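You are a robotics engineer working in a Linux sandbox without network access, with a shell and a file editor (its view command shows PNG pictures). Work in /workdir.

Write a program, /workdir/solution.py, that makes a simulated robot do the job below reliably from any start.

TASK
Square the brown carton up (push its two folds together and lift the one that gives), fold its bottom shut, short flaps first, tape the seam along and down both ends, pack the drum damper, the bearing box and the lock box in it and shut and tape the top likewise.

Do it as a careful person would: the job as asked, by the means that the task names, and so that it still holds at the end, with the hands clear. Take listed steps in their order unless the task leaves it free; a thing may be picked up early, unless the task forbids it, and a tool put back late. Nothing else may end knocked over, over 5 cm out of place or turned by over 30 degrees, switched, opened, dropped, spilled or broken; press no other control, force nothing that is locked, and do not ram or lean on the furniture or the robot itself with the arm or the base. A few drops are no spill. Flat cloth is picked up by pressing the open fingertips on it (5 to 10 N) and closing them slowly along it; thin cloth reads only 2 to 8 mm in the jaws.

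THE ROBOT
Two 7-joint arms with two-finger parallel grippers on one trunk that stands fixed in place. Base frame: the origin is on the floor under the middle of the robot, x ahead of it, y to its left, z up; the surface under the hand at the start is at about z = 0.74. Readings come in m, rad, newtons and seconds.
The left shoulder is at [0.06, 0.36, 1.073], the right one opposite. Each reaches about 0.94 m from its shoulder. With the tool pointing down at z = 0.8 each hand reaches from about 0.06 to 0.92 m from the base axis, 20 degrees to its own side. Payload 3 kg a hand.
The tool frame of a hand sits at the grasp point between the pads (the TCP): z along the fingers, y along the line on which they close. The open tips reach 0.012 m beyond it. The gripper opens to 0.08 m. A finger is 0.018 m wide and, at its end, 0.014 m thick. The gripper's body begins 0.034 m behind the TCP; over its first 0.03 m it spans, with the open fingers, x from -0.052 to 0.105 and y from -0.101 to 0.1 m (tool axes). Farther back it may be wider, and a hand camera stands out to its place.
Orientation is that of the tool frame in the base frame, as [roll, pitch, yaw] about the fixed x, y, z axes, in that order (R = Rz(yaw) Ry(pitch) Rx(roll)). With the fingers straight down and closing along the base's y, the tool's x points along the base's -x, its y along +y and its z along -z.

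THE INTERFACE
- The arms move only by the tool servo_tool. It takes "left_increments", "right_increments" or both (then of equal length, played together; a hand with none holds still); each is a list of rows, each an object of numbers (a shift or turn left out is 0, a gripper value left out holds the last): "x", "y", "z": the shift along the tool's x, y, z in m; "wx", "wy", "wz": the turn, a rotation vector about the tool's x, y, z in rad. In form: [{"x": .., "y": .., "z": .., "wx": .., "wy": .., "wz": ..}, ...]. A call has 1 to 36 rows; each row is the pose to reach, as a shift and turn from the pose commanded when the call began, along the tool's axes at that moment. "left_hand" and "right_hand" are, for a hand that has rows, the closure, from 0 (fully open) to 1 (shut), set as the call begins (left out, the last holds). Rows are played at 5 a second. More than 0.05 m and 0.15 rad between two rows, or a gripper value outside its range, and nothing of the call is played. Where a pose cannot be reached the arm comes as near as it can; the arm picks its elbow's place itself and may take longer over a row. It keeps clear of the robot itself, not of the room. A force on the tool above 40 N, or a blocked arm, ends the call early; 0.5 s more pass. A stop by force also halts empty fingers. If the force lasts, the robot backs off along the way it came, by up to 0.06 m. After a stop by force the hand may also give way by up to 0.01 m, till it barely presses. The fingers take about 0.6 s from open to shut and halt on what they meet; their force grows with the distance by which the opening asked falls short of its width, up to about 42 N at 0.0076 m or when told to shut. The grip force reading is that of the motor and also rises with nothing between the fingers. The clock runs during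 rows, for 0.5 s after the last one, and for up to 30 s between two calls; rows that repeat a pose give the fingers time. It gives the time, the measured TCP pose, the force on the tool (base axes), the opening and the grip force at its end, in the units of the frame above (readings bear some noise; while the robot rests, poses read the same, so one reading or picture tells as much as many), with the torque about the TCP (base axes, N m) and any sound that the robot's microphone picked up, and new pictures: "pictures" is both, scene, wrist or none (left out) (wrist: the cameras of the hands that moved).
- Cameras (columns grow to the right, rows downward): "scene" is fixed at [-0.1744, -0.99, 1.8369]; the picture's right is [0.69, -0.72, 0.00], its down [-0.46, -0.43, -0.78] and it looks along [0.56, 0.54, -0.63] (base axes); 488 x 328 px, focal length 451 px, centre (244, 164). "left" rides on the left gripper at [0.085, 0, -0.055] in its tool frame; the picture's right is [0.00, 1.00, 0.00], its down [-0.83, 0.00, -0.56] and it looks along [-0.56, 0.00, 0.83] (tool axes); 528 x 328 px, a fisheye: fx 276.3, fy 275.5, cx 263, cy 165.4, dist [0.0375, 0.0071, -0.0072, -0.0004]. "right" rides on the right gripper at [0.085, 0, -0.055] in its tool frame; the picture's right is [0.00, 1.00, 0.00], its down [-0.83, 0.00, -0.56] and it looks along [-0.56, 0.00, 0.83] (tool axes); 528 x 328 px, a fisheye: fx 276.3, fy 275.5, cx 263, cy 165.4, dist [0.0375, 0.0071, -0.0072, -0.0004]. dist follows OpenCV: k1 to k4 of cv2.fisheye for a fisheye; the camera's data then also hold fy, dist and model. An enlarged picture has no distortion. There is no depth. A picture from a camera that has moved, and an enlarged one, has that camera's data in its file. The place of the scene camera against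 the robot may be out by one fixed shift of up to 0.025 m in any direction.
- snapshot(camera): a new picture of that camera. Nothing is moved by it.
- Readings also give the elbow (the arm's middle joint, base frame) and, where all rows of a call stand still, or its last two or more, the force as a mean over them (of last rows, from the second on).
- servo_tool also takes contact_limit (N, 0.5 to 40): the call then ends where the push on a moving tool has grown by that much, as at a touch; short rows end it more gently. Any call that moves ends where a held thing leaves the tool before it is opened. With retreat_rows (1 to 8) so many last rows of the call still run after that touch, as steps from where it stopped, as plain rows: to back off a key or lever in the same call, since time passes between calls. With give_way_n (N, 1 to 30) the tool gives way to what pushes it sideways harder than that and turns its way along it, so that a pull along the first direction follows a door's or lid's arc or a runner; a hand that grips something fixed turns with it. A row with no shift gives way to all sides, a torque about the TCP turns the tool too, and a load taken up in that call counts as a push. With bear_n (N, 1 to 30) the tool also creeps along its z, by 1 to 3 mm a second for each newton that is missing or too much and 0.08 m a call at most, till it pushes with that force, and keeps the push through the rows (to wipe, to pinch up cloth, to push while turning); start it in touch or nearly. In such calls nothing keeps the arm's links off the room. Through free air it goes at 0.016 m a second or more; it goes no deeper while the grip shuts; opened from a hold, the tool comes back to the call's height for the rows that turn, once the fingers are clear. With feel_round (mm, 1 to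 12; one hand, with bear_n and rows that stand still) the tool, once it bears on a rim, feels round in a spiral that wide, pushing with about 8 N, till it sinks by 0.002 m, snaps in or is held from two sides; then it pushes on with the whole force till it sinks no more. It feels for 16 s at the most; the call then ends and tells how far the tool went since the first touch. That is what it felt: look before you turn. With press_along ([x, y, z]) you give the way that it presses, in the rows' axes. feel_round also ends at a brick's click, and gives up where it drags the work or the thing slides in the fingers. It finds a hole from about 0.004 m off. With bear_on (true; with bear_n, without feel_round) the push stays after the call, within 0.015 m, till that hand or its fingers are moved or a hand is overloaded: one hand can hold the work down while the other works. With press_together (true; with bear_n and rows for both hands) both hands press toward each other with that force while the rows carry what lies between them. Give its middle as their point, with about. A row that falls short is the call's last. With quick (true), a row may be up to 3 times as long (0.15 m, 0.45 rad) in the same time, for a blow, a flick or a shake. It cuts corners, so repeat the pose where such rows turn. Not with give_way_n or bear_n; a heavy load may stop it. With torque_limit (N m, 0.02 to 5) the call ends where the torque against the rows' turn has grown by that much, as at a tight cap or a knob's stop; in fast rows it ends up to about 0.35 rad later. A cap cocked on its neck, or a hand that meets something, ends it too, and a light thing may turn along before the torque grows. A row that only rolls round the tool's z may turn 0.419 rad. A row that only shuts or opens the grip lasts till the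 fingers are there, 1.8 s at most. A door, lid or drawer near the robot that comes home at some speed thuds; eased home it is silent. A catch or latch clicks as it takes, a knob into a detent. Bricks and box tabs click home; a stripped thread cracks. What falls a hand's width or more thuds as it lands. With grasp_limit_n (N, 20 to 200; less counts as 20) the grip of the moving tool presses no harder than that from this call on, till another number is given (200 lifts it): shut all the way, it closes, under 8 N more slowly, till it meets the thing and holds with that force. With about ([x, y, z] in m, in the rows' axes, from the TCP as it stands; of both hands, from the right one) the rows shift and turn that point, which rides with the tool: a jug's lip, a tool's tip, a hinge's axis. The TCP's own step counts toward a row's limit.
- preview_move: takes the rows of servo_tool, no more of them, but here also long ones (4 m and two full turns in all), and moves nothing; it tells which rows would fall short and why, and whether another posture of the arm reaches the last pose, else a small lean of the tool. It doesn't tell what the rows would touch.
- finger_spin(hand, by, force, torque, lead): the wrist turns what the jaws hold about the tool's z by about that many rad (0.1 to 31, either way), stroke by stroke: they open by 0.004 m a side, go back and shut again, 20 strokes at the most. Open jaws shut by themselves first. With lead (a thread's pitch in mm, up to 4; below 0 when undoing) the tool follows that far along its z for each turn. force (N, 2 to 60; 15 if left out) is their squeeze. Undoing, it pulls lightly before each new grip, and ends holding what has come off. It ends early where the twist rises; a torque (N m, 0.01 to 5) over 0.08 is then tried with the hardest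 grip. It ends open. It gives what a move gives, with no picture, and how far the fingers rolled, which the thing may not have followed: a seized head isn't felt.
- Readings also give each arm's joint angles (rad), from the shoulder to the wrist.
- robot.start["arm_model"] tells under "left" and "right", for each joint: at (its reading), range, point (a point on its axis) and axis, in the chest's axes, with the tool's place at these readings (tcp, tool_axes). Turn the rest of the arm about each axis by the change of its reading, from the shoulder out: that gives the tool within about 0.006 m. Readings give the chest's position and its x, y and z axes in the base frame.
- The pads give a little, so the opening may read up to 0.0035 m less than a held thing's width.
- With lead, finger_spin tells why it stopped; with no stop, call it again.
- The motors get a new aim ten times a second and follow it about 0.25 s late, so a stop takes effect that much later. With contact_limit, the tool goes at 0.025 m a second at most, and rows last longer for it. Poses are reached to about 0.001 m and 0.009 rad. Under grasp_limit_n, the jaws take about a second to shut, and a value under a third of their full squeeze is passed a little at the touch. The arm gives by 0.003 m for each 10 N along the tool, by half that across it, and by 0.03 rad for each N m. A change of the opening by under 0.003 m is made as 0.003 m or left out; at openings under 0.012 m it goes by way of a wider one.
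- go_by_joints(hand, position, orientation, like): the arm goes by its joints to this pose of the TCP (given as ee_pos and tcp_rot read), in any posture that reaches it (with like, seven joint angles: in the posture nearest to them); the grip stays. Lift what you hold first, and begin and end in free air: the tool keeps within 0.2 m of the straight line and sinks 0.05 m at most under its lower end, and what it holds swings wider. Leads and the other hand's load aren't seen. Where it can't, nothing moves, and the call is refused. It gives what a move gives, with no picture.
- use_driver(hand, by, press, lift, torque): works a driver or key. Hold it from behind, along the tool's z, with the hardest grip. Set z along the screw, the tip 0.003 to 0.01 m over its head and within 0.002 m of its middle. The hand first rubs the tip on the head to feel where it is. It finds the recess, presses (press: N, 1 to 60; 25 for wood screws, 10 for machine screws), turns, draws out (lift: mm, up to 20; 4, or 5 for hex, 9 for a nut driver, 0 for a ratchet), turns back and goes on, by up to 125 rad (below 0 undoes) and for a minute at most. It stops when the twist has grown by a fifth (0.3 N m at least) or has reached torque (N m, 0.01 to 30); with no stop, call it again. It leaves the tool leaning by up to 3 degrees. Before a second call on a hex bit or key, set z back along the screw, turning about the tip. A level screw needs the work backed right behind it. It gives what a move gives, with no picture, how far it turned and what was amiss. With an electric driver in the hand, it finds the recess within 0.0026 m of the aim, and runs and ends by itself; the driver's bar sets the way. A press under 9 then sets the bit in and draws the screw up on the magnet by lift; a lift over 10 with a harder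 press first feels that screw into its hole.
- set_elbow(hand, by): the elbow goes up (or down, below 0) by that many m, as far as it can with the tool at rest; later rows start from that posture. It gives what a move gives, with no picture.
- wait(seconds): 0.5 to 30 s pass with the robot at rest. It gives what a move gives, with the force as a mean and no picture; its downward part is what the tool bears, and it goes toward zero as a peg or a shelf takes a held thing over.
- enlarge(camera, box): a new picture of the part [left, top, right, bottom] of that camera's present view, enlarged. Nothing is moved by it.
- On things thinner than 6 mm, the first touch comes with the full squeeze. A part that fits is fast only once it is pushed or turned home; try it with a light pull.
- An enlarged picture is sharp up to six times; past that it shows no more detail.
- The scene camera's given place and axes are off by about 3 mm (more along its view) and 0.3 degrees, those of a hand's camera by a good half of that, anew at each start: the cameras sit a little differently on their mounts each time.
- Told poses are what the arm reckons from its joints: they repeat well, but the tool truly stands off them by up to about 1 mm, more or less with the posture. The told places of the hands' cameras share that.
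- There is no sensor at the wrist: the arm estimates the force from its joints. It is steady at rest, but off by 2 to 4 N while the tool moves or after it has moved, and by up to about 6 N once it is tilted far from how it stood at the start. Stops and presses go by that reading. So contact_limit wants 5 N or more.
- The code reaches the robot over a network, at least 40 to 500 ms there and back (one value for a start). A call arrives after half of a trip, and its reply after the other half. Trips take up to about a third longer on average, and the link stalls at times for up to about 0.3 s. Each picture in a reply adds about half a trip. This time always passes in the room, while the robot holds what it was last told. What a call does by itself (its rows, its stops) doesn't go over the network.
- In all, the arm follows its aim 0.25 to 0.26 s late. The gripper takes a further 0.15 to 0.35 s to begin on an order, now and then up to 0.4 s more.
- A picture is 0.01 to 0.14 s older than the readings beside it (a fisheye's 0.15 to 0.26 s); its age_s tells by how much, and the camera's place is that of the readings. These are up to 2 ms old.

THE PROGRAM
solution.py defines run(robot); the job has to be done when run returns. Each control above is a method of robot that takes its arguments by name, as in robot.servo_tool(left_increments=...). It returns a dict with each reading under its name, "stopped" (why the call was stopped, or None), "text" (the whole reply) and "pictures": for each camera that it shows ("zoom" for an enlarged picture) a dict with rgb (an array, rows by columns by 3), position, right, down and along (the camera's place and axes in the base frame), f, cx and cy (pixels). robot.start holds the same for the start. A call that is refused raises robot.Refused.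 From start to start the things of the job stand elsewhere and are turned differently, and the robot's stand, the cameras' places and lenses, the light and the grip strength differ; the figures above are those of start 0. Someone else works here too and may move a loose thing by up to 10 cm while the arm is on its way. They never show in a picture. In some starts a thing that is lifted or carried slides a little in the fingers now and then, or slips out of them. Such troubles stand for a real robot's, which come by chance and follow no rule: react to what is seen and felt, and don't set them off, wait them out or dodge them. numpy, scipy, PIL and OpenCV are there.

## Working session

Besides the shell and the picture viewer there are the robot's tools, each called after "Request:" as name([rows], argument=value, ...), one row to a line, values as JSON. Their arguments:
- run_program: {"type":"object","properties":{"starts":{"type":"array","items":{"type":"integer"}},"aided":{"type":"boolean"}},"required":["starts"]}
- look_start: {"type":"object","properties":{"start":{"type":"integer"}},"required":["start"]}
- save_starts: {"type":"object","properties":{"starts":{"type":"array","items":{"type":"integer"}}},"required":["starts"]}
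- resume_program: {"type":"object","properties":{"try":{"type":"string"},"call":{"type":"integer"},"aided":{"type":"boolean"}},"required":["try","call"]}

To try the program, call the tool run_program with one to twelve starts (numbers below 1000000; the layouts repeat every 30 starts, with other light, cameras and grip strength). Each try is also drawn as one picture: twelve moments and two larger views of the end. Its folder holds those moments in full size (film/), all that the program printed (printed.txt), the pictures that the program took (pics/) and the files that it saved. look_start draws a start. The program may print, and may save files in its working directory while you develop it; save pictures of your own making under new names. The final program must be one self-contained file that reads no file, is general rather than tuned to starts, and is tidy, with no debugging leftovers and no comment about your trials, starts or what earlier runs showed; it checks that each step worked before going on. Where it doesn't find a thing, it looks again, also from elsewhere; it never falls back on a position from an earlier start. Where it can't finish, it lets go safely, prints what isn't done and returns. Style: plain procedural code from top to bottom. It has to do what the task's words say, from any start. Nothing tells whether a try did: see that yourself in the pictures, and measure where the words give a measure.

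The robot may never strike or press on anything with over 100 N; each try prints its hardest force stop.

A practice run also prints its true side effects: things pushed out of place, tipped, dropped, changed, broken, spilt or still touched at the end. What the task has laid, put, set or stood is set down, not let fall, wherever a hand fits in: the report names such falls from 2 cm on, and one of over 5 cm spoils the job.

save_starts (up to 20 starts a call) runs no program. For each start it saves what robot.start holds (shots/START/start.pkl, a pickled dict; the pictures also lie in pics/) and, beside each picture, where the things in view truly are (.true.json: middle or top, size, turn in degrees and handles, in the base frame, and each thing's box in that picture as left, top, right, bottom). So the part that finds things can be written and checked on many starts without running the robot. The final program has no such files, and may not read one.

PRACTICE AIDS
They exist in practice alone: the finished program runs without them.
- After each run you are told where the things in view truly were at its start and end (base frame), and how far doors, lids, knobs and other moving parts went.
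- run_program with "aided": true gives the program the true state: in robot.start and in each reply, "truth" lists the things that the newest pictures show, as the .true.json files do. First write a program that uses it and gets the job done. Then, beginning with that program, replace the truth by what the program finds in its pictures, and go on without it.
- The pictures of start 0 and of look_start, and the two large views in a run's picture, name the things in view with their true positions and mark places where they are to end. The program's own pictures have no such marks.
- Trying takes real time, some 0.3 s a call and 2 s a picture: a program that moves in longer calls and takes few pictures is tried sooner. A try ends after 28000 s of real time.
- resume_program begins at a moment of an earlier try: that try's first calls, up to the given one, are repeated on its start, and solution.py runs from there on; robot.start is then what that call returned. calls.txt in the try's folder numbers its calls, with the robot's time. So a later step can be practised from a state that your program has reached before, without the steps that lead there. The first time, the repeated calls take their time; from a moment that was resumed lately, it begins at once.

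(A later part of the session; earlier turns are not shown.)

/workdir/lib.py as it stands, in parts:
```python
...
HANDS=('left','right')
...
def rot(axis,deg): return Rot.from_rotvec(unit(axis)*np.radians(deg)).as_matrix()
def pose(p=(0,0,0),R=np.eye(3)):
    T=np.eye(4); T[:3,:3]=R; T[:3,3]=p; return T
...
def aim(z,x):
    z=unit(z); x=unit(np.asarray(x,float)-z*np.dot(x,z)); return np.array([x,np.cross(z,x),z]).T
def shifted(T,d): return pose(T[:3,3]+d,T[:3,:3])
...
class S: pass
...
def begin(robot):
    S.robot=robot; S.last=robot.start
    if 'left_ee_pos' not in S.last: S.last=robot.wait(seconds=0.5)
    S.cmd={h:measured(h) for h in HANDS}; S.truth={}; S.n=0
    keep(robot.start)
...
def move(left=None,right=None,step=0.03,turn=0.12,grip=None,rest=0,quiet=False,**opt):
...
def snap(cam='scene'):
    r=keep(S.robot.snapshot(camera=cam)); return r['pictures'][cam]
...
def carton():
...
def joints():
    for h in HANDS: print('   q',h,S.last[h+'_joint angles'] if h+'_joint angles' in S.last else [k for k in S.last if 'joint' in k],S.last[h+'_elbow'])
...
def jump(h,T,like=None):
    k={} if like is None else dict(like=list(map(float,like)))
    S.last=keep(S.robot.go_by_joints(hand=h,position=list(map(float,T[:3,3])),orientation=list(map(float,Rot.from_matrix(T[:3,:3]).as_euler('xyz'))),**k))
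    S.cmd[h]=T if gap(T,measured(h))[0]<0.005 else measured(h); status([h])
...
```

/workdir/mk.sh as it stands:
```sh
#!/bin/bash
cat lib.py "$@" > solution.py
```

```bash
cd /workdir; cat runs/032_start3/printed.txt | cut -c1-260; ls runs/032_start3 runs/032_start3/pics; tail -5 runs/032_start3/calls.txt | cut -c1-200; cat e16.py
```

```text
   C [0.69, -0.1222, 0.7923] x [-1.0, -0.015, -0.001] z [-0.001, 0.002, 1.0] err 0.0019 bb=90 bw=92 fb=90 ft=1 lw=88 rb=90 rw=88
t398.7 r [0.5996, -0.35, 1.05] F[1.6, 2.0, -0.3] w0.0559  
t402.2 l [0.62, 0.1502, 1.03] F[0.9, -0.8, -3.0] w0.0561  
    drum damper [0.745, 0.33, 0.753] yaw 0.0 tilt 0 [0.74, 0.767]
    bearing box [0.716, 0.176, 0.752] yaw -51.0 tilt 0 [0.74, 0.764]
    lock box [0.905, 0.147, 0.759] yaw -16.0 tilt 0 [0.74, 0.778]
   C [0.6793, -0.0866, 0.7923] x [-1.0, -0.015, -0.0] z [-0.0, 0.0, 1.0] err 0.0021 bb=90 bw=92 fb=90 ft=1 lb=90 lw=88 rb=90 rw=88
t433.1 l [0.6784, -0.0274, 0.9036] F[1.4, -1.8, -0.7] w0.0641 r [0.6809, -0.1465, 0.904] F[1.5, 0.9, 1.1] w0.0643  
   C [0.6795, -0.0866, 0.7923] x [-1.0, -0.018, -0.0] z [-0.0, 0.0, 1.0] err 0.0023 bb=90 bw=92 fb=90 ft=1 lb=90 lw=88 rb=90 rw=88
t436.2 l [0.6771, 0.0202, 0.8979] F[0.5, -7.5, 0.5] w0.0641 r [0.6806, -0.1936, 0.8978] F[2.0, 6.6, 4.6] w0.0643  
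   C [0.68, -0.088, 0.7923] x [-1.0, -0.024, -0.0] z [-0.0, 0.0, 1.0] err 0.0022 bb=90 bt=-44 bw=92 fb=90 ft=-44 lb=90 lw=88 rb=90 rw=88
t438.9 l [0.6777, 0.0417, 0.8597] F[0.4, -4.0, 2.3] w0.0643 r [0.6815, -0.2146, 0.8589] F[1.9, 3.0, 4.1] w0.0643  
   C [0.68, -0.088, 0.7923] x [-1.0, -0.024, 0.0] z [0.0, 0.0, 1.0] err 0.0022 bb=90 bt=-90 bw=92 fb=90 ft=-89 lb=90 lw=88 rb=90 rw=88
t441.2 l [0.6776, 0.0371, 0.8347] F[1.3, -2.1, 4.8] w0.0641 r [0.682, -0.2102, 0.8346] F[1.3, 1.1, 8.5] w0.0643  
   C [0.68, -0.088, 0.7923] x [-1.0, -0.024, 0.0] z [0.0, 0.0, 1.0] err 0.0022 bb=90 bt=-121 bw=92 fb=90 ft=-119 lb=90 lw=88 rb=90 rw=88
t442.9 l [0.6778, 0.0333, 0.828] F[-0.2, -1.0, 4.2] w0.0643 r [0.6818, -0.2069, 0.8279] F[3.9, 0.6, 7.7] w0.0641  
   C [0.68, -0.088, 0.7923] x [-1.0, -0.024, 0.0] z [0.0, 0.0, 1.0] err 0.0022 bb=90 bt=-132 bw=92 fb=90 ft=-129 lb=90 lw=88 rb=90 rw=88
t445.9 l [0.6774, 0.0302, 0.8892] F[1.8, -2.4, -2.7] w0.0641 r [0.6813, -0.2031, 0.8894] F[-0.3, 0.0, -1.2] w0.0643  
   C [0.68, -0.0876, 0.7923] x [-1.0, -0.026, -0.0] z [-0.0, 0.0, 1.0] err 0.0022 bb=90 bt=-71 bw=92 fb=90 ft=-70 lb=90 lw=88 rb=90 rw=88
   C [0.68, -0.0876, 0.7923] x [-1.0, -0.026, 0.0] z [0.0, -0.0, 1.0] err 0.0022 bb=90 bt=-71 bw=92 fb=90 ft=-70 lb=90 lw=88 rb=90 rw=88
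t453.0 l [0.6001, 0.2502, 1.0] F[0.1, -3.0, -1.5] w0.0641  
t456.8 l [0.7096, 0.3294, 0.7551] F[-0.1, -0.3, -1.0] w0.0461  
   q left [0.099, 0.785, -0.075, 2.051, -0.134, -0.183, -2.943] [0.3411, 0.3381, 1.2381]
   q right [-0.253, -0.023, 0.11, 2.18, 0.243, 1.03, -1.857] [0.135, -0.3701, 1.3911]
t459.0 l [0.7101, 0.3297, 0.7551] F[0.4, 0.0, -2.6] w0.0255  
t465.5 l [0.6401, -0.1126, 0.8537] F[1.0, -2.7, -2.3] w0.0255  
    drum damper [0.67, -0.112, 0.836] yaw 1.0 tilt 28 [0.785, 0.887]
    bearing box [0.716, 0.176, 0.752] yaw -51.0 tilt 0 [0.74, 0.764]
    lock box [0.905, 0.147, 0.759] yaw -16.0 tilt 0 [0.74, 0.778]
   C [0.68, -0.0876, 0.7923] x [-1.0, -0.026, 0.0] z [0.0, 0.0, 1.0] err 0.0022 bb=90 bt=-71 bw=92 fb=90 ft=-70 lb=90 lw=88 rb=90 rw=88
t468.4 l [0.6405, -0.1128, 0.8145] F[-1.0, 0.1, 0.9] w0.0255  
    drum damper [0.671, -0.112, 0.797] yaw 1.0 tilt 28 [0.745, 0.848]
    bearing box [0.716, 0.176, 0.752] yaw -51.0 tilt 0 [0.74, 0.764]
    lock box [0.905, 0.147, 0.759] yaw -16.0 tilt 0 [0.74, 0.778]
   C [0.68, -0.0877, 0.7923] x [-1.0, -0.026, -0.0] z [-0.0, -0.001, 1.0] err 0.0021 bb=90 bt=-83 bw=92 fb=90 ft=-70 lb=90 lw=88 rb=90 rw=88
t471.0 l [0.6406, -0.1129, 0.8149] F[-1.2, -0.3, 1.2] w0.0344  
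    drum damper [0.668, -0.113, 0.761] yaw 1.0 tilt 0 [0.747, 0.774]
    bearing box [0.716, 0.176, 0.752] yaw -51.0 tilt 0 [0.74, 0.764]
    lock box [0.905, 0.147, 0.759] yaw -16.0 tilt 0 [0.74, 0.778]
t473.5 l [0.6405, -0.1124, 0.9737] F[0.9, -3.0, -2.8] w0.0344  
    drum damper [0.668, -0.113, 0.761] yaw 1.0 tilt 0 [0.747, 0.774]
    bearing box [0.716, 0.176, 0.752] yaw -51.0 tilt 0 [0.74, 0.764]
    lock box [0.905, 0.147, 0.759] yaw -16.0 tilt 0 [0.74, 0.778]
   C [0.68, -0.0878, 0.7923] x [-1.0, -0.026, 0.0] z [0.0, -0.0, 1.0] err 0.0020 bb=90 bt=-71 bw=92 fb=90 ft=-70 lb=90 lw=88 rb=90 rw=88
t476.9 l [0.5996, 0.2501, 0.9998] F[-0.2, -2.6, -1.7] w0.0344  
t480.6 l [0.6979, 0.1619, 0.7592] F[-0.2, 1.4, 0.4] w0.0759  
   q left [0.658, 0.834, -0.337, 1.803, -1.068, 0.429, -1.025] [0.3031, 0.206, 1.2279]
   q right [-0.251, -0.023, 0.108, 2.18, 0.243, 1.03, -1.857] [0.135, -0.3701, 1.3911]
t483.1 l [0.6979, 0.1618, 0.7597] F[-1.2, 1.5, 1.2] w0.0559  
t489.8 l [0.7199, -0.0703, 0.8573] F[-2.6, 1.4, 2.8] w0.0559  
    drum damper [0.663, -0.131, 0.761] yaw -1.0 tilt 0 [0.747, 0.774]
    bearing box [0.709, -0.07, 0.835] yaw 91.0 tilt 45 [0.807, 0.863]
    lock box [0.905, 0.147, 0.759] yaw -16.0 tilt 0 [0.74, 0.778]
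   C [0.6755, -0.106, 0.7923] x [-1.0, 0.006, -0.0] z [-0.0, -0.0, 1.0] err 0.0019 bb=90 bt=-71 bw=92 fb=90 ft=-70 lb=90 lw=88 rb=90 rw=88
t492.7 l [0.7195, -0.0702, 0.8148] F[0.8, -1.1, -2.3] w0.0559  
    drum damper [0.666, -0.116, 0.761] yaw 2.0 tilt 0 [0.747, 0.774]
    bearing box [0.708, -0.07, 0.793] yaw 91.0 tilt 45 [0.764, 0.821]
    lock box [0.905, 0.147, 0.759] yaw -16.0 tilt 0 [0.74, 0.778]
   C [0.6775, -0.0905, 0.7923] x [-0.999, -0.035, 0.0] z [0.0, -0.0, 1.0] err 0.0018 bb=90 bt=-70 bw=92 fb=90 ft=-84 lb=90 lw=88 rb=90 rw=88
t495.3 l [0.7193, -0.0707, 0.8145] F[0.8, -2.3, -1.4] w0.0638  
    drum damper [0.666, -0.115, 0.761] yaw 2.0 tilt 0 [0.747, 0.774]
    bearing box [0.725, -0.07, 0.759] yaw 92.0 tilt 0 [0.747, 0.771]
    lock box [0.905, 0.147, 0.759] yaw -16.0 tilt 0 [0.74, 0.778]
t497.8 l [0.7194, -0.0706, 0.9739] F[-0.8, -1.5, -1.5] w0.0638  
    drum damper [0.666, -0.115, 0.761] yaw 2.0 tilt 0 [0.747, 0.774]
    bearing box [0.725, -0.069, 0.759] yaw 92.0 tilt 0 [0.747, 0.771]
    lock box [0.905, 0.147, 0.759] yaw -16.0 tilt 0 [0.74, 0.778]
   C [0.678, -0.089, 0.7923] x [-0.999, -0.041, -0.0] z [-0.0, 0.0, 1.0] err 0.0019 bb=90 bt=-70 bw=92 fb=90 ft=-70 lb=90 lw=88 rb=90 rw=88
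t503.8 l [0.5998, 0.2502, 0.9999] F[1.5, -2.0, -2.5] w0.0638  
t508.3 l [0.8706, 0.1567, 0.7693] F[0.3, 0.9, -2.3] w0.0699  
   q left [0.19, 1.201, 0.061, 1.241, -0.124, 0.005, -3.101] [0.3779, 0.2939, 1.1109]
   q right [-0.251, -0.021, 0.108, 2.178, 0.243, 1.03, -1.857] [0.135, -0.3701, 1.3911]
t510.8 l [0.8706, 0.1568, 0.7694] F[0.3, 0.9, -2.3] w0.049  
t517.3 l [0.6377, -0.0704, 0.8542] F[-0.9, -0.6, -1.7] w0.049  
    drum damper [0.666, -0.115, 0.761] yaw 2.0 tilt 0 [0.747, 0.774]
    bearing box [0.725, -0.069, 0.759] yaw 92.0 tilt 0 [0.747, 0.771]
    lock box [0.659, -0.07, 0.823] yaw 2.0 tilt 40 [0.779, 0.867]
   C [0.678, -0.089, 0.7923] x [-0.999, -0.041, 0.0] z [0.0, 0.0, 1.0] err 0.0019 bb=90 bt=-70 bw=92 fb=90 ft=-70 lb=90 lw=88 rb=90 rw=88
t520.2 l [0.6376, -0.0709, 0.8178] F[-0.8, 0.5, 6.6] w0.0491  
    drum damper [0.667, -0.115, 0.761] yaw 2.0 tilt 0 [0.747, 0.774]
    bearing box [0.732, -0.069, 0.759] yaw 92.0 tilt 0 [0.747, 0.771]
    lock box [0.659, -0.07, 0.787] yaw 2.0 tilt 40 [0.743, 0.83]
   C [0.679, -0.0895, 0.7923] x [-0.999, -0.044, 0.0] z [0.0, -0.0, 1.0] err 0.0017 bb=90 bt=-70 bw=92 fb=90 ft=-77 lb=90 lw=88 rb=90 rw=88
t523.5 l [0.6375, -0.071, 0.818] F[1.2, -1.0, -0.1] w0.058  
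    drum damper [0.667, -0.115, 0.761] yaw 2.0 tilt 0 [0.747, 0.774]
    bearing box [0.732, -0.069, 0.759] yaw 92.0 tilt 0 [0.747, 0.771]
    lock box [0.648, -0.069, 0.766] yaw 2.0 tilt 4 [0.743, 0.788]
t526.0 l [0.6373, -0.0706, 0.9734] F[1.0, -2.0, -3.1] w0.058  
    drum damper [0.667, -0.115, 0.761] yaw 2.0 tilt 0 [0.747, 0.774]
    bearing box [0.732, -0.069, 0.759] yaw 92.0 tilt 0 [0.747, 0.771]
    lock box [0.648, -0.069, 0.766] yaw 2.0 tilt 4 [0.743, 0.788]
   C [0.679, -0.0895, 0.7923] x [-0.999, -0.044, 0.0] z [0.0, -0.0, 1.0] err 0.0017 bb=90 bt=-70 bw=92 fb=90 ft=-70 lb=90 lw=88 rb=90 rw=88
runs/032_start3:
calls.txt
film
film.png
pics
printed.txt
solution.py

runs/032_start3/pics:
183_scene.json
183_scene.png
184_scene.json
184_scene.png
191_left.json
191_left.png
197_scene.json
197_scene.png
198_scene.json
198_scene.png
199_scene.json
199_scene.png
200_scene.json
200_scene.png
201_scene.json
201_scene.png
202_scene.json
202_scene.png
203_scene.json
203_scene.png
204_scene.json
204_scene.png
208_scene.json
208_scene.png
209_scene.json
209_scene.png
210_left.json
210_left.png
210_scene.json
210_scene.png
211_left.json
211_left.png
211_scene.json
211_scene.png
215_scene.json
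215_scene.png
216_scene.json
216_scene.png
217_left.json
217_left.png
217_scene.json
217_scene.png
218_left.json
218_left.png
218_scene.json
218_scene.png
222_scene.json
222_scene.png
223_scene.json
223_scene.png
224_left.json
224_left.png
224_scene.json
224_scene.png
225_left.json
225_left.png
225_scene.json
225_scene.png
166 510.8 s servo_tool
167 517.3 s servo_tool
168 520.2 s servo_tool
169 523.5 s servo_tool
170 526.0 s servo_tool
def tilted(yaw,tau):
    # camera toward the heading, wrist leaning back
    return rot(Z,yaw)@rot(Y,-tau)@aim(-Z,X)
def run(robot):
    begin(robot); S.scene=snap(); C=carton(); c=C[:3,3]
    jump('right',pose([0.60,-0.35,1.05],rot(Z,0)@DOWN),NATURAL)
    jump('left',pose([0.62,0.15,1.03],DOWN),NATURAL)
    T=pose([0.797,0.063,0.753],rot(Z,2))@pose([-0.025,0,0.002],DOWN)
    move(left=[shifted(T,[0,0,0.1]),T],grip={'left':0.3},rest=1,quiet=True); move(grip={'left':1},rest=4,quiet=True)
    P=pose([0.72,0.33,0.7555],DOWN)
    move(left=[shifted(T,[0,0.02,0.07]),shifted(P,[0,0,0.07]),P],rest=2,quiet=True); move(grip={'left':0.4},rest=3,quiet=True)
    move(left=shifted(P,[-0.1,-0.1,0.25]),pictures='wrist',quiet=True); items()
    F=pose([*c[:2],0.843],rot(Z,np.degrees(np.arctan2(-C[1,0],-C[0,0]))))
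    Pn=pose([0,-0.077,0.064],DOWN); G=pose([0.68,-0.085,0.843])
    move(right=[shifted(F@Pn,[0,0,0.06]),F@Pn],grip={'right':0.5},rest=1,quiet=True); move(grip={'right':1},rest=4,quiet=True)
    move(right=G@Pn,step=0.01,rest=1,quiet=True); move(grip={'right':0.5},rest=3,quiet=True)
    move(right=shifted(G@Pn,[0,0,0.06]),pictures='scene',quiet=True); C=carton()
    F=pose([*C[:2,3],0.843],rot(Z,np.degrees(np.arctan2(-C[1,0],-C[0,0]))))
    def tip(s,phi,r=0.052,t=12):
        a=np.radians(phi); o=s*Y; t=np.radians(t)
        R=aim(-Z*np.cos(t)-o*np.sin(t),o); d=o*np.sin(a)+Z*np.cos(a); n=-o*np.cos(a)+Z*np.sin(a)
        return F@pose(o*0.075+d*r+n*0.008*abs(n@R[:,0]),R)@pose([0,0,-0.012])
    def both(angs,**k): return dict(left=[tip(1,a,**k) for a in angs],right=[tip(-1,a,**k) for a in angs])
    move(left=[shifted(tip(1,-12),[0,0.04,0.08]),shifted(tip(1,-12),[0,0,0.05]),tip(1,-12)],right=[shifted(tip(-1,-12),[0,-0.04,0.08]),shifted(tip(-1,-12),[0,0,0.05]),tip(-1,-12)],grip={'left':0.2,'right':0.2},turn=0.14,rest=1,pictures='scene'); carton()
    for angs in ((0,15,30,45),(60,75,90),(105,120),(130,)):
        ok=move(**both(angs),step=0.008,rest=2,pictures='scene'); carton()
        if not ok: break
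    move(**both((110,90,70,55)),step=0.012,rest=1,pictures='scene'); carton()
    move(left=shifted(S.cmd['left'],[0,0.05,0.1]),right=[shifted(S.cmd['right'],[0,0,0.1]),shifted(S.cmd['right'],[-0.1,-0.2,0.15])],pictures='scene',quiet=True); C=carton()
    F=pose([*C[:2,3],0.843],rot(Z,np.degrees(np.arctan2(-C[1,0],-C[0,0]))))
    def pack(name,yaw,g,tau,width,place,flip,lean=0):
        t=S.truth[name]; B=pose([*t['centre'][:2],0.74],rot(Z,yaw))
        T=pose(at(B,g),tilted(yaw,tau))
        jump('left',pose([0.6,0.25,1.0],tilted(0,15)),[0,0.3,0,1.8,0,0.8,-2.9])
        move(left=[shifted(T,[0,0,0.12]),shifted(T,[0,0,0.04]),T],grip={'left':1-(width+0.02)/0.08},rest=2); joints()
        move(grip={'left':1},rest=4)
        P=F@pose([*place,-0.029],rot(Y,-lean)@(DOWN if flip else aim(-Z,X)))
        mid=pose([0.62,0.17,1.0],rot(Z,-90 if flip else 180)@DOWN)
        move(left=[shifted(T,[0,0,0.08]),mid,shifted(P,[0,0,0.185]),shifted(P,[0,0,0.04])],turn=0.14,rest=1,pictures='scene'); items(); carton()
        move(left=P,step=0.006,rest=2,pictures='scene'); items(); carton()
        move(grip={'left':1-(width+0.008)/0.08},rest=4,pictures='both'); items()
        move(left=[shifted(P,[0,0,0.16])],pictures='both'); items(); carton()
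    pack('drum damper',0,[-0.035,0,0.015],28,0.026,(-0.04,-0.024),False)
    pack('bearing box',39,[-0.023,0,0.019],40,0.056,(0.04,0.016),True,5)
    pack('lock box',-16,[-0.036,0,0.029],40,0.05,(-0.042,0.018),False)
```

```bash
cd /workdir; cat e8.py; echo ------; cat e9.py; echo -----; cat e10.py; ls -la --time-style=full-iso runs/031_start*/printed.txt runs/030*/printed.txt runs/032*/printed.txt | awk '{print $7,$9}'
```

```text
def run(robot):
    begin(robot); snap(); C=carton()
    F=pose([*C[:2,3],0.74+0.1765],rot(Z,np.degrees(np.arctan2(C[1,0],C[0,0]))))
    def tip(s,phi,r=None,lean=None,x=0):
        r=r or max(0.066-phi*0.0004,0.048); lean=lean or 30+max(0,phi-45)*0.3
        a=np.radians(phi); o=s*Y; t=np.radians(lean)
        R=aim(-o*np.cos(t)-Z*np.sin(t),o*np.sin(t)-Z*np.cos(t)); n=o*np.cos(a)+Z*np.sin(a); d=-o*np.sin(a)+Z*np.cos(a)
        return F@pose(X*x+o*0.075+d*r+n*(0.0035+0.008*abs(n@R[:,0])),R)@pose([0,0,-0.012])
    def hold(h): return F@pose([0,-0.04,h],rot(Z,90)@DOWN)@pose([0,0,-0.012])
    move(right=[hold(0.12),hold(0.04)],grip={'right':0})
    move(right=hold(-0.001),step=0.008,rest=2,pictures='scene'); carton()
    move(left=[shifted(tip(1,0),[0,0.08,0.05]),shifted(tip(1,0),[0,0.012,0.002])],grip={'left':0.2},rest=1)
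    for angs in ((0,10,20,30,40),(50,60,70),(80,90)):
        move(left=[tip(1,a) for a in angs],step=0.005,rest=2,pictures='scene'); status(); carton()
    move(right=[hold(0.10),shifted(hold(0.12),[0,-0.08,0])],step=0.02,rest=1,pictures='scene'); status(); carton()
    move(right=[shifted(tip(-1,0),[0,-0.06,0.04]),shifted(tip(-1,0),[0,-0.012,0.002])],grip={'right':0.2},rest=1)
    for angs in ((0,10,20,30,40),(50,60,70,80,90)):
        move(right=[tip(-1,a) for a in angs],step=0.005,rest=2,pictures='scene'); status(); carton()
    def both(angs): return {h:[tip(s,a,0.048) for a in angs] for h,s in zip(HANDS,(1,-1))}
    move(**both((95,100)),step=0.006,rest=2,pictures='scene'); carton()
    robot.wait(seconds=5)
    move(**both((80,60,45,30)),rest=1,pictures='scene'); carton()
    move(left=shifted(S.cmd['left'],[0,0.1,0.08]),right=shifted(S.cmd['right'],[0,-0.1,0.08]),pictures='scene'); carton()
------
def run(robot):
    begin(robot); S.scene=snap()
    F=pose([0.683,-0.121,0.74+0.180],rot(Z,-1.5))
    S.cmd['right']=gun_tool([0.02,0,0.0105],3,F)
    def side(h,x=0.02,y=0.055,lean=45):
        t=np.radians(lean); return F@pose([x,y,h],aim([0,-np.cos(t),-np.sin(t)],[0,np.sin(t),-np.cos(t)]))@pose([-0.008,0,-0.012])
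    L=S.cmd['left']
    move(left=[shifted(L,[-0.01,0,0.025]),shifted(L,[-0.03,0.08,0.04])],right=S.cmd['right'],step=0.015,pictures='scene'); carton()
    move(left=[side(0.06,-0.04,0.12),side(0.02)],grip={'left':0.2},turn=0.14)
    move(left=side(-0.004),step=0.008,rest=2,pictures='scene'); status(); carton()
    move(right=[gun_tool([0.02-0.12*s,0,0.0105-0.0015*s],3+32*s,F) for s in np.linspace(0,1,13)],step=0.006,rest=2,pictures='scene'); status(); gun_truth(F); carton()
    arc=[gun_tool([-0.1035-0.0135*np.sin(a),0,-0.005+0.014*np.cos(a)],35+30*a/1.571,F) for a in np.radians((0,15,30,45,60,75,90))]
    move(right=arc,step=0.004,turn=0.05,rest=2,pictures='scene'); status(); gun_truth(F); carton()
    move(right=gun_tool([-0.117,0,-0.058],65,F),step=0.005,rest=2,pictures='scene'); status(); gun_truth(F); carton()
    for lean in (55,48,42,36,30):
        move(right=gun_tool([-0.1185,0,-0.058],lean,F),step=0.005,turn=0.04,rest=2,pictures='scene'); gun_truth(F); carton()
-----
def run(robot):
    begin(robot); S.scene=snap()
    F=pose([0.6823,-0.1218,0.74+0.180],rot(Z,-1.5))
    G=lambda x,z,lean: gun_tool([x,0,z],lean,F)
    S.cmd['right']=G(-0.1,0.009,35)
    def go(path,**k):
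        move(right=path,rest=2,pictures='scene',**k); real_roller(F)
    go([G(-0.112,0.010,40),G(-0.124,0.006,48),G(-0.128,-0.004,56)],step=0.004,turn=0.06)
    go([G(-0.124,-0.012,62),G(-0.117,-0.016,65)],step=0.004,turn=0.06)
    go(G(-0.117,-0.062,65),step=0.005); carton()
    for lean in (50,42,34,26,18):
        x=-0.1185-max(0,40-lean)*0.0005
        go(G(x,-0.062,lean),step=0.005,turn=0.06)
    go(G(-0.145,-0.075,18),step=0.005,turn=0.06)
    go(G(-0.18,-0.06,18),step=0.008,turn=0.06); carton()
15:55:42.949807449 runs/030_start3/printed.txt
16:03:59.166321691 runs/031_start0/printed.txt
16:03:57.990721649 runs/031_start1/printed.txt
16:03:58.234069892 runs/031_start10/printed.txt
16:03:32.060119229 runs/031_start11/printed.txt
16:04:26.438055609 runs/031_start12/printed.txt
16:03:32.111582226 runs/031_start2/printed.txt
16:03:59.850173900 runs/031_start4/printed.txt
16:04:24.685794808 runs/031_start5/printed.txt
16:03:32.789382856 runs/031_start6/printed.txt
16:04:24.409832378 runs/031_start7/printed.txt
16:03:32.325829889 runs/031_start8/printed.txt
16:04:24.592300358 runs/031_start9/printed.txt
16:09:09.869846025 runs/032_start3/printed.txt
```

```bash
cd /workdir; cat kin.py t2.py ov.py; sed -n '/^def run/,$p' runs/022_start3/solution.py; sed -n '/^def run/,$p' runs/023_start3/solution.py; sed -n '/^def run/,$p' runs/024_start3/solution.py
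```

```text
import numpy as np, pickle
from lib import *
M=pickle.load(open('/workdir/shots/0/start.pkl','rb'))['arm_model']
CH=np.array([0,0,1.073])
def rv(a,t):
    K=np.array([[0,-a[2],a[1]],[a[2],0,-a[0]],[-a[1],a[0],0]]); return np.eye(3)+np.sin(t)*K+(1-np.cos(t))*K@K
def fk(h,q,full=False):
    m=M[h]; R=np.eye(3); p=np.zeros(3); pts=[]; axs=[]
    for i in range(7):
        a=unit(m['axis'][i]); c=np.array(m['point'][i])
        pts.append(R@c+p+CH); axs.append(R@a)
        Ri=rv(a,q[i]-m['at'][i]); p=p+R@(c-Ri@c); R=R@Ri
    T=pose(R@np.array(m['tcp'])+p+CH,R@np.array(m['tool_axes']).T)
    return (T,np.array(pts),np.array(axs)) if full else T
def ik(h,T,q0,it=100,mid=0.02):
    lo,hi=np.array(M[h]['range']).T; q=np.array(q0,float); c=(lo+hi)/2
    for k in range(it):
        A,P,W=fk(h,q,True)
        e=np.r_[T[:3,3]-A[:3,3],0.3*Rot.from_matrix(T[:3,:3]@A[:3,:3].T).as_rotvec()]
        if np.linalg.norm(e)<2e-4 and k>15: break
        J=np.vstack([np.cross(W,A[:3,3]-P).T,0.3*W.T])
        Jp=J.T@np.linalg.inv(J@J.T+1e-4*np.eye(6))
        g=-((q-c)/((hi-lo)/2))**5*(0.3 if k<it*0.7 else 0)
        d=Jp@e+(np.eye(7)-Jp@J)@g
        d*=min(1,0.3/max(1e-9,abs(d).max()))
        q=np.clip(q+d,lo,hi)
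    return q,np.linalg.norm(e),np.minimum(q-lo,hi-q).min()
def ik_all(h,T,n=20,seed=0):
    rng=np.random.default_rng(seed); lo,hi=np.array(M[h]['range']).T; out=[]
    for i in range(n):
        q0=np.array(M[h]['at']) if i==0 else rng.uniform(lo,hi)*np.array([.5,.6,.5,1,1,1,1])
        q,e,m=ik(h,T,q0)
        if e<1e-3: out.append((m,q))
    return sorted(out,key=lambda a:-a[0])
if __name__=='__main__':
    np.set_printoptions(precision=2,suppress=True,linewidth=200)
    print(fk('left',[0.522, 0.752, -0.031, 1.292, 0.026, 1.096, 2.009]))
    for name,h,p,R in [('gun fwd','right',[0.7,-0.25,1.07],aim(X,Z)),('gun fwd','right',[0.7,0.0,1.07],aim(X,Z)),('gun fwd hi','right',[0.65,-0.25,1.15],aim(X,Z)),
        ('gun fwd cam dn','right',[0.7,-0.25,1.07],aim(X,-Z)),
        ('side','right',[0.7,-0.25,0.85],aim(Y,Z)),('side','left',[0.7,0.0,0.85],aim(-Y,Z)),('side','left',[0.7,0.0,0.85],aim(-Y,X)),('side','left',[0.7,0.0,0.85],aim(-Y,-X))]:
        print(name,h,p)
        for m,q in ik_all(h,pose(p,R),12)[:4]: print('   ',round(m,2),q,fk(h,q,True)[1][3])
from kin import *
np.set_printoptions(precision=3,suppress=True,linewidth=200)
def clamp(s,half,lean=44):
    c,n=np.cos(np.radians(lean)),np.sin(np.radians(lean))
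    return pose([0,s*half,0],aim([0,-s*c,-n],[0,s*n,-c]))@pose([0.008,0,-0.012])
def hands(p,yaw,a,half): 
    B=pose(p,rot(Z,yaw)@rot(Y,a)); return dict(left=B@clamp(1,half),right=B@clamp(-1,half))
def follow(h,q,way,gain=0,ref=None,w=np.ones(7)):
    lo,hi=np.array(M[h]['range']).T; q=np.array(q,float); A=fk(h,q)
    for B in way:
        d,a=gap(A,B); n=max(1,int(np.ceil(max(d/0.01,a/0.05))))
        for j in range(n):
            T=blend(A,B,(j+1)/n)
            for k in range(4):
                C,P,W=fk(h,q,True)
                e=np.r_[T[:3,3]-C[:3,3],0.3*Rot.from_matrix(T[:3,:3]@C[:3,:3].T).as_rotvec()]
                J=np.vstack([np.cross(W,C[:3,3]-P).T,0.3*W.T])
                Jp=(J*w).T@np.linalg.inv((J*w)@J.T+1e-5*np.eye(6))
                dq=Jp@e
                if k==0 and gain: dq+=(np.eye(7)-Jp@J)@(gain*(ref-q))
                q=np.clip(q+dq,lo,hi)
        A=B
    return q
p=np.array([0.6834,-0.1211,0.89]); H=0.074; yaw=-1.4
q=np.array([0.72,p[1],0.74+0.1085]); up=np.array([0,0,0.07])
K=[(p,yaw,-60,H),(p+up*0.8,yaw,-60,H),*[(p+up*0.8+(q+up-p-up*0.8)*s,yaw*(1-s),-60+90*s,H) for s in np.linspace(0,1,13)],(q+[0,0,0.01],0,30,H)]
for h,q0,q1 in (('left',[-0.351, 1.183, 0.916, 1.962, -0.377, -0.571, -1.918],[-0.066, 1.243, 0.759, 1.045, 0.218, 1.148, -1.161]),('right',[0.831, 0.606, -0.808, 2.203, 2.258, 1.18, -3.63],[0.438, 1.068, -0.705, 1.248, 1.318, 1.775, -1.784])):
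    way=[hands(*k)[h] for k in K]
    print(h,np.array(q1))
    lo,hi=np.array(M[h]['range']).T
    for g,ref in ((0,None),(0.01,(lo+hi)/2),(0.01,np.array(M[h]['at'])),(0.05,np.array(M[h]['at']))):
        print(g,follow(h,q0,way,g,ref))
import json,glob,sys
from lib import *
def load(f):
    j=json.load(open(f[:-4]+'.json')); j['rgb']=cv2.imread(f)[:,:,::-1].copy(); return j
def project(pic,P):
    d=(np.asarray(P,float)-pic['position'])@np.array([pic['right'],pic['down'],pic['along']]).T
    if pic.get('model')=='fisheye':
        r=np.hypot(d[...,0],d[...,1]); t=np.arctan2(r,d[...,2]); k=pic['dist']
        s=t*(1+k[0]*t**2+k[1]*t**4+k[2]*t**6+k[3]*t**8)/np.maximum(r,1e-9)
    else: s=1/d[...,2]
    return np.stack([pic['cx']+pic['f']*d[...,0]*s,pic['cy']+pic.get('fy',pic['f'])*d[...,1]*s],-1)
def plane(pic,o,u,v,ur,vr,res):
    a=np.arange(*ur,res); b=np.arange(*vr,res)
    P=np.array(o)+a[None,:,None]*np.array(u)+b[:,None,None]*np.array(v)
    m=project(pic,P).astype(np.float32)-0.5
    return cv2.remap(pic['rgb'],m[...,0],m[...,1],cv2.INTER_LINEAR)
def grid(im,ur,vr,res,g=0.02):
    im=im.copy(); o=im.copy()
    for x in np.arange(np.ceil(ur[0]/g),ur[1]/g)*g:
        c=int(round((x-ur[0])/res)); cv2.line(o,(c,0),(c,9999),(255,255,0),1); cv2.putText(im,'%d'%round(x*1000),(c+1,10),0,0.3,(0,255,255))
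    for y in np.arange(np.ceil(vr[0]/g),vr[1]/g)*g:
        c=int(round((y-vr[0])/res)); cv2.line(o,(0,c),(9999,c),(255,255,0),1); cv2.putText(im,'%d'%round(y*1000),(1,c-1),0,0.3,(0,255,255))
    return cv2.addWeighted(im,0.75,o,0.25,0)
def run(robot):
    begin(robot); S.scene=snap(); C=carton()
    F=pose([*C[:2,3],0.74+0.180],rot(Z,np.degrees(np.arctan2(C[1,0],C[0,0]))))
    move(right=pose([0.68,-0.5,0.97],DOWN),turn=0.14,pictures='wrist')
    g=S.truth['red tape gun']; G=pose([*g['centre'][:2],0.74],rot(Z,g['yaw'])); T=G@GRIP
    def press(h,x=-0.055,tilt=40): return F@pose([x,0,h],rot(Y,-tilt)@DOWN)@pose([-0.008,0,-0.012])
    move(right=[shifted(T,[0,0,0.08]),T],left=[shifted(press(0.09),[0,0.05,0]),press(0.06)],grip={'right':0.4,'left':0.35},rest=1)
    move(grip={'right':1},left=press(0.03),rest=4)
    move(right=shifted(T,[0,0,0.04]),left=press(-0.002),step=0.008,rest=1,pictures='scene'); carton()
    move(right=[shifted(T,[0,0,0.13]),shifted(T,[-0.06,0.03,0.24]),gun_tool([0.12,-0.2,0.03],5,F),gun_tool([0.135,0,0.03],3,F),gun_tool([0.135,0,-0.055],3,F)],step=0.03,turn=0.1,rest=2,pictures='scene'); gun_truth(F); joints()
    move(right=gun_tool([0.1155,0,-0.055],3,F),step=0.004,rest=3); status(); peek(at(F,[0.1,0,-0.03])); gun_truth(F); carton()
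    move(right=gun_tool([0.1155,0,-0.01],3,F),step=0.005,rest=3); status(); peek(at(F,[0.1,0,-0.03])); gun_truth(F); carton()
    arc=[gun_tool([0.1035+(0.012)*np.cos(a),0,-0.006+0.017*np.sin(a)],3,F) for a in np.radians((20,45,70,90))]
    move(right=arc+[gun_tool([0.08,0,0.011],3,F)],step=0.004,rest=3); status(); peek(at(F,[0.1,0,-0.03])); gun_truth(F); carton()
    move(right=[gun_tool([0.02,0,0.011],3,F)],step=0.006,rest=3); status(); peek(at(F,[0.1,0,-0.03])); gun_truth(F); carton()
    print(S.last['text'])
def run(robot):
    begin(robot); S.scene=snap(); C=carton()
    F=pose([*C[:2,3],0.74+0.180],rot(Z,np.degrees(np.arctan2(C[1,0],C[0,0]))))
    def press(h,x=-0.055,tilt=40): return F@pose([x,0,h],rot(Y,-tilt)@DOWN)@pose([-0.008,0,-0.012])
    T=S.cmd['right']
    move(left=press(-0.004),right=shifted(T,[0,0,0.06]),rest=1)
    move(right=[pose([0.68,-0.5,1.0],T[:3,:3]),gun_tool([0.05,-0.25,0.03],20,F),gun_tool([0.135,-0.1,0.03],20,F),gun_tool([0.135,0,0.02],15,F),gun_tool([0.135,0,-0.055],3,F)],step=0.03,turn=0.12,rest=2,pictures='scene'); gun_truth(F); joints()
    move(right=gun_tool([0.1155,0,-0.055],3,F),step=0.004,rest=3); status(); peek(at(F,[0.1,0,-0.03])); gun_truth(F); carton()
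    move(right=gun_tool([0.1155,0,-0.01],3,F),step=0.005,rest=3); status(); peek(at(F,[0.1,0,-0.03])); gun_truth(F); carton()
    arc=[gun_tool([0.1035+(0.012)*np.cos(a),0,-0.006+0.017*np.sin(a)],3,F) for a in np.radians((20,45,70,90))]
    move(right=arc+[gun_tool([0.08,0,0.011],3,F)],step=0.004,rest=3); status(); peek(at(F,[0.1,0,-0.03])); gun_truth(F); carton()
    move(right=[gun_tool([0.02,0,0.011],3,F)],step=0.006,rest=3); status(); peek(at(F,[0.1,0,-0.03])); gun_truth(F); carton()
def run(robot):
    begin(robot); S.scene=snap()
    F=pose([0.683,-0.122,0.74+0.180],rot(Z,-2.5))
    for d in (0.008,0.012,0.016):
        move(right=gun_tool([0.120-d,0,-0.06],3,F),step=0.004,rest=3); print(at(inv(F),roller()).round(4))
        move(right=gun_tool([0.120-d,0,-0.015],3,F),step=0.005,rest=3,pictures='scene'); status(); gun_truth(F); carton()
        if 'rip' in S.last['text']: break
        move(right=[gun_tool([0.125,0,-0.015],3,F),gun_tool([0.125,0,-0.06],3,F)],step=0.01)
    else: return
    arc=[gun_tool([0.1035+(0.0165-d)*np.cos(a),0,-0.006+0.017*np.sin(a)],3,F) for a in np.radians((20,45,70,90))]
    move(right=arc+[gun_tool([0.08,0,0.011],3,F)],step=0.004,rest=3)
    move(right=[gun_tool([0.02,0,0.011],3,F)],step=0.006,rest=3); status(); peek(at(F,[0.1,0,-0.03])); gun_truth(F); carton()
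```

```bash
cd /workdir
cat > e17.py <<'E'
def flap(o,half,phi,r,dz=0):
    # point on the outer face of the flap hinged on side o
    a=np.radians(phi); d=-o*np.sin(a)+Z*np.cos(a); n=o*np.cos(a)+Z*np.sin(a)
    return o*half+Z*dz+d*r+n*0.0035,n
def run(robot):
    begin(robot); S.scene=snap(); C=carton()
    F=pose([*C[:2,3],0.843],rot(Z,np.degrees(np.arctan2(-C[1,0],-C[0,0]))))
    u,v=X,Y
    def holder(phi,r=0.06):
        p,n=flap(u,0.105,phi,r,-0.0035); return F@pose(p-0.045*v-0.040*u+0.012*Z,aim(-Z,-v))
    def pusher(phi,r=0.056,t=15):
        p,n=flap(-u,0.105,phi,r,-0.0035); t=np.radians(t); R=aim(-Z*np.cos(t)+u*np.sin(t),v); lead=u*np.cos(t)+Z*np.sin(t)
        return F@pose(p+0.045*v-lead*(0.054-0.014*max(0,(phi-75)/15))-R[:,2]*0.012,R)
    jump('right',pose([0.66,-0.25,1.03],aim(-Z,-v)),[0,0.3,0,1.8,0,1.0,-1.3])
    jump('left',pose([0.58,0.08,1.03],aim(-Z,v)),[0,0.3,0,1.8,0,1.0,1.8]); joints()
    H=shifted(holder(0),0.012*u); P=shifted(pusher(0),-0.012*u)
    move(right=[shifted(H,[0,0,0.05]),H],left=[shifted(P,[0,0,0.05]),P],grip={'left':0,'right':0},rest=1,pictures='scene'); carton(); joints()
    for angs in (((0,0),(15,15),(30,35)),((40,55),(50,72)),((62,85),(75,90),(90,90))):
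        move(right=[holder(a) for a,b in angs],left=[pusher(b) for a,b in angs],step=0.006,rest=2,pictures='scene'); carton()
    joints()
    def tip(s,phi,r=None,lean=None,x=0):
        r=r or np.interp(phi,(-70,0,45),(0.055,0.064,0.048)); lean=lean or np.interp(phi,(-70,0,45,90),(5,30,30,43))
        o=s*v; t=np.radians(lean); p,n=flap(o,0.075,phi,r)
        R=aim(-o*np.cos(t)-Z*np.sin(t),o*np.sin(t)-Z*np.cos(t))
        return F@pose(u*x+p+n*0.008*abs(n@R[:,0]),R)@pose([0,0,-0.012])
    L=S.cmd['left']
    move(left=[shifted(L,[-0.01,0,0.03]),shifted(L,[-0.03,0.06,0.10])],step=0.015,pictures='scene'); carton()
    T=tip(1,-85,lean=10)
    jump('left',shifted(T,[0,0.06,0.10])); joints()
    move(left=[shifted(T,[0,0.05,0.02]),T],grip={'left':0.2},rest=1,pictures='scene'); carton(); joints()
    for angs in ((-70,-55,-40,-20),(0,15,30,45),(60,75,90)):
        move(left=[tip(1,a) for a in angs],step=0.007,rest=2,pictures='scene'); carton()
    H=S.cmd['right']
    move(right=[shifted(H,[0,0,0.10])],step=0.02,rest=1,pictures='scene'); carton()
    T=tip(-1,-85,lean=10)
    move(right=shifted(H,[0,-0.08,0.12]))
    jump('right',shifted(T,[0,-0.06,0.10])); joints()
    move(right=[shifted(T,[0,-0.05,0.02]),T],grip={'right':0.2},rest=1,pictures='scene'); carton(); joints()
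    for angs in ((-70,-55,-40,-20),(0,15,30,45),(60,75,90)):
        move(right=[tip(-1,a) for a in angs],step=0.007,rest=2,pictures='scene'); carton()
    def both(angs): return {h:[tip(s,a,0.048) for a in angs] for h,s in zip(HANDS,(1,-1))}
    robot.wait(seconds=5)
    move(**both((75,60,45,30,15,0)),rest=1,pictures='scene'); carton()
    move(left=shifted(S.cmd['left'],[0,0.1,0.08]),right=shifted(S.cmd['right'],[0,-0.1,0.08]),pictures='scene'); carton()
E
./mk.sh e17.py
```

```text
(no output)
```

Request:
resume_program(try="032_start3", call=170, aided=true)

```text
start 3: the program ran to its end; ended at 596 s after 23 calls; force stops 2, the hardest at 51 N; side effects: wj bearing box was dropped, not set down; wj lock box was dropped, not set down; drum damper was let fall 4 cm into its place; bearing box was let fall 6 cm into its place; lock box was let fall 6 cm into its place; picture: runs/033_start3/film.png
truly, at the start (base frame, m): brown carton middle [0.672, -0.145, 0.742], turned -85.0 degrees; drum damper middle [0.797, 0.063, 0.753], turned 2.0 degrees; brown carton inside top [0.627, -0.149, 0.818], turned -85.0 degrees; bearing box middle [0.716, 0.176, 0.752], turned -51.0 degrees; lock box middle [0.905, 0.147, 0.759], turned -16.0 degrees; brown carton back bottom flap middle [0.597, -0.302, 0.751], turned to 0.0 degrees (shut 90.0, open 0.0); brown carton right bottom flap middle [0.604, -0.332, 0.744], turned to -0.0 degrees (shut 90.0, open 0.0); brown carton front bottom flap middle [0.583, -0.153, 0.742], turned to 0.0 degrees (shut 90.0, open 0.0); brown carton back wall middle [0.686, -0.294, 0.751], turned to 178.0 degrees (shut 90.0, open 0.0); brown carton left bottom flap middle [0.584, -0.123, 0.748], turned to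 0.0 degrees (shut 90.0, open 0.0); brown carton right wall middle [0.689, -0.324, 0.744], turned to 2.0 degrees (shut 90.0, open 0.0); brown carton left wall middle [0.669, -0.115, 0.748], turned to 2.0 degrees (shut 90.0, open 0.0); brown carton back top flap middle [0.774, -0.285, 0.751], turned to 0.0 degrees (shut 90.0, open 0.0); brown carton right top flap middle [0.773, -0.316, 0.744], turned to -0.0 degrees (shut 90.0, open 0.0); brown carton left top flap middle [0.754, -0.107, 0.748], turned to 0.0 degrees (shut 90.0, open 0.0); brown carton front top flap middle [0.76, -0.136, 0.742], turned to 0.0 degrees (shut 90.0, open 0.0)
truly, at the end (base frame, m): brown carton middle [0.675, -0.036, 0.792], turned -3.0 degrees; drum damper middle [0.661, -0.132, 0.761], turned -3.0 degrees; brown carton inside top [0.671, -0.112, 0.748], turned -3.0 degrees; bearing box middle [0.727, -0.072, 0.759], turned 89.0 degrees; lock box middle [0.633, -0.068, 0.766], turned 0.0 degrees; brown carton back top flap middle [0.675, -0.169, 0.875], turned to 33.1 degrees (shut 90.0, open 0.0); brown carton front top flap middle [0.674, -0.057, 0.875], turned to 33.5 degrees (shut 90.0, open 0.0); brown carton back wall middle [0.674, -0.189, 0.792], turned to 92.4 degrees (shut 90.0, open 0.0); brown carton right top flap middle [0.743, -0.117, 0.84], turned to 88.2 degrees (shut 90.0, open 0.0); brown carton left top flap middle [0.606, -0.108, 0.84], turned to 88.2 degrees (shut 90.0, open 0.0); brown carton back bottom flap middle [0.675, -0.151, 0.742], turned to 90.0 degrees (shut 90.0, open 0.0); brown carton right wall middle [0.781, -0.117, 0.792], turned to 87.6 degrees (shut 90.0, open 0.0); brown carton front bottom flap middle [0.673, -0.074, 0.742], turned to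 90.0 degrees (shut 90.0, open 0.0); brown carton left wall middle [0.567, -0.108, 0.792], turned to 87.6 degrees (shut 90.0, open 0.0); brown carton right bottom flap middle [0.743, -0.117, 0.745], turned to 89.7 degrees (shut 90.0, open 0.0); brown carton left bottom flap middle [0.606, -0.108, 0.745], turned to 89.7 degrees (shut 90.0, open 0.0)
truly, parts that move: brown carton back bottom flap turns from 90 (shut) to 0 (open) degrees: 0 at the start, 0 to 90.1 on the way, 90 at the end; brown carton right bottom flap turns from 90 (shut) to 0 (open) degrees: -0 at the start, -0 to 89.7 on the way, 89.7 at the end; brown carton front bottom flap turns from 90 (shut) to 0 (open) degrees: 0 at the start, 0 to 90.2 on the way, 90 at the end; brown carton back wall turns from 90 (shut) to 0 (open) degrees: 178 at the start, 92.4 to 178 on the way, 92.4 at the end; brown carton left bottom flap turns from 90 (shut) to 0 (open) degrees: 0 at the start, 0 to 89.9 on the way, 89.7 at the end; brown carton right wall turns from 90 (shut) to 0 (open) degrees: 2 at the start, 2 to 87.6 on the way, 87.6 at the end; brown carton left wall turns from 90 (shut) to 0 (open) degrees: 2 at the start, 2 to 87.6 on the way, 87.6 at the end; brown carton back top flap turns from 90 (shut) to 0 (open) degrees: 0 at the start, -131.6 to 88.2 on the way, 33.1 at the end
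88 lw=88 rb=90 rt=88 rw=88
t562.7 l [0.6737, -0.0539, 0.888] F[4.0, 0.5, 1.6] w0.0638  
   C [0.6735, -0.1113, 0.7923] x [-0.999, 0.041, 0.0] z [-0.0, -0.0, 1.0] err 0.0016 bb=90 bt=-71 bw=92 fb=90 ft=44 lb=90 lt=88 lw=88 rb=90 rt=88 rw=88
t565.5 l [0.6735, -0.0723, 0.8626] F[0.4, 1.4, 2.6] w0.064  
   C [0.6735, -0.1123, 0.7923] x [-0.999, 0.034, 0.0] z [-0.0, -0.0, 1.0] err 0.0021 bb=90 bt=-71 bw=92 fb=90 ft=86 lb=90 lt=90 lw=88 rb=90 rt=89 rw=88
t568.0 r [0.6772, -0.1545, 0.9549] F[1.5, 0.1, -3.4] w0.0799  
   C [0.6738, -0.1128, 0.7923] x [-0.999, 0.033, -0.0] z [0.0, 0.0, 1.0] err 0.0023 bb=90 bt=-71 bw=92 fb=90 ft=86 lb=90 lt=90 lw=88 rb=90 rt=89 rw=88
t569.7 r [0.6769, -0.2345, 0.9752] F[1.2, 1.9, -1.3] w0.0799  
t572.0 r [0.6715, -0.312, 0.9384] F[4.3, -0.1, 0.4] w0.0799  
   q left [-0.141, 1.016, 0.833, 1.639, 0.248, 0.419, -1.508] [0.3641, 0.3411, 1.1919]
   q right [-1.23, 1.272, 1.232, 1.868, 0.255, 0.991, -1.936] [0.2369, -0.626, 1.14]
t574.2 r [0.6712, -0.252, 0.8386] F[3.4, -2.2, 0.5] w0.064  
   C [0.674, -0.113, 0.7923] x [-0.999, 0.035, -0.0] z [0.0, 0.0, 1.0] err 0.0017 bb=90 bt=-71 bw=92 fb=90 ft=86 lb=90 lt=90 lw=88 rb=90 rt=89 rw=88
   q left [-0.141, 1.018, 0.833, 1.637, 0.248, 0.417, -1.508] [0.3641, 0.3411, 1.1919]
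   q right [-1.086, 1.422, 1.122, 1.827, 0.218, 0.86, -2.042] [0.2739, -0.6061, 1.0839]
t578.0 r [0.6719, -0.2257, 0.9027] F[2.8, -2.7, -2.2] w0.064  
   C [0.674, -0.113, 0.7923] x [-0.999, 0.035, -0.0] z [0.0, 0.0, 1.0] err 0.0017 bb=90 bt=-17 bw=92 fb=90 ft=86 lb=90 lt=90 lw=88 rb=90 rt=89 rw=88
t582.0 r [0.6722, -0.1652, 0.8879] F[4.4, -1.8, 5.7] w0.0641  
   C [0.674, -0.113, 0.7923] x [-0.999, 0.035, -0.0] z [0.0, 0.0, 1.0] err 0.0017 bb=90 bt=48 bw=92 fb=90 ft=86 lb=90 lt=90 lw=88 rb=90 rt=89 rw=88
t584.7 r [0.6731, -0.1462, 0.862] F[2.8, -4.2, 5.9] w0.0638  
   C [0.6742, -0.1125, 0.7923] x [-1.0, 0.03, 0.0] z [0.0, 0.0, 1.0] err 0.0020 bb=90 bt=88 bw=92 fb=90 ft=86 lb=90 lt=90 lw=88 rb=90 rt=90 rw=88
t593.1 l [0.6735, -0.0168, 0.8967] F[1.9, -3.7, -3.4] w0.064 r [0.6721, -0.2017, 0.8969] F[2.2, 0.8, 2.2] w0.064  
   C [0.6742, -0.1125, 0.7923] x [-1.0, 0.03, 0.0] z [0.0, 0.0, 1.0] err 0.0020 bb=90 bt=33 bw=92 fb=90 ft=34 lb=90 lt=88 lw=88 rb=90 rt=88 rw=88
t595.2 l [0.6746, 0.084, 0.977] F[2.7, -1.1, -4.0] w0.064 r [0.6723, -0.3019, 0.9768] F[2.9, -1.3, 0.5] w0.064  
   C [0.6742, -0.1125, 0.7923] x [-1.0, 0.03, 0.0] z [0.0, 0.0, 1.0] err 0.0020 bb=90 bt=33 bw=92 fb=90 ft=34 lb=90 lt=88 lw=88 rb=90 rt=88 rw=88
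```

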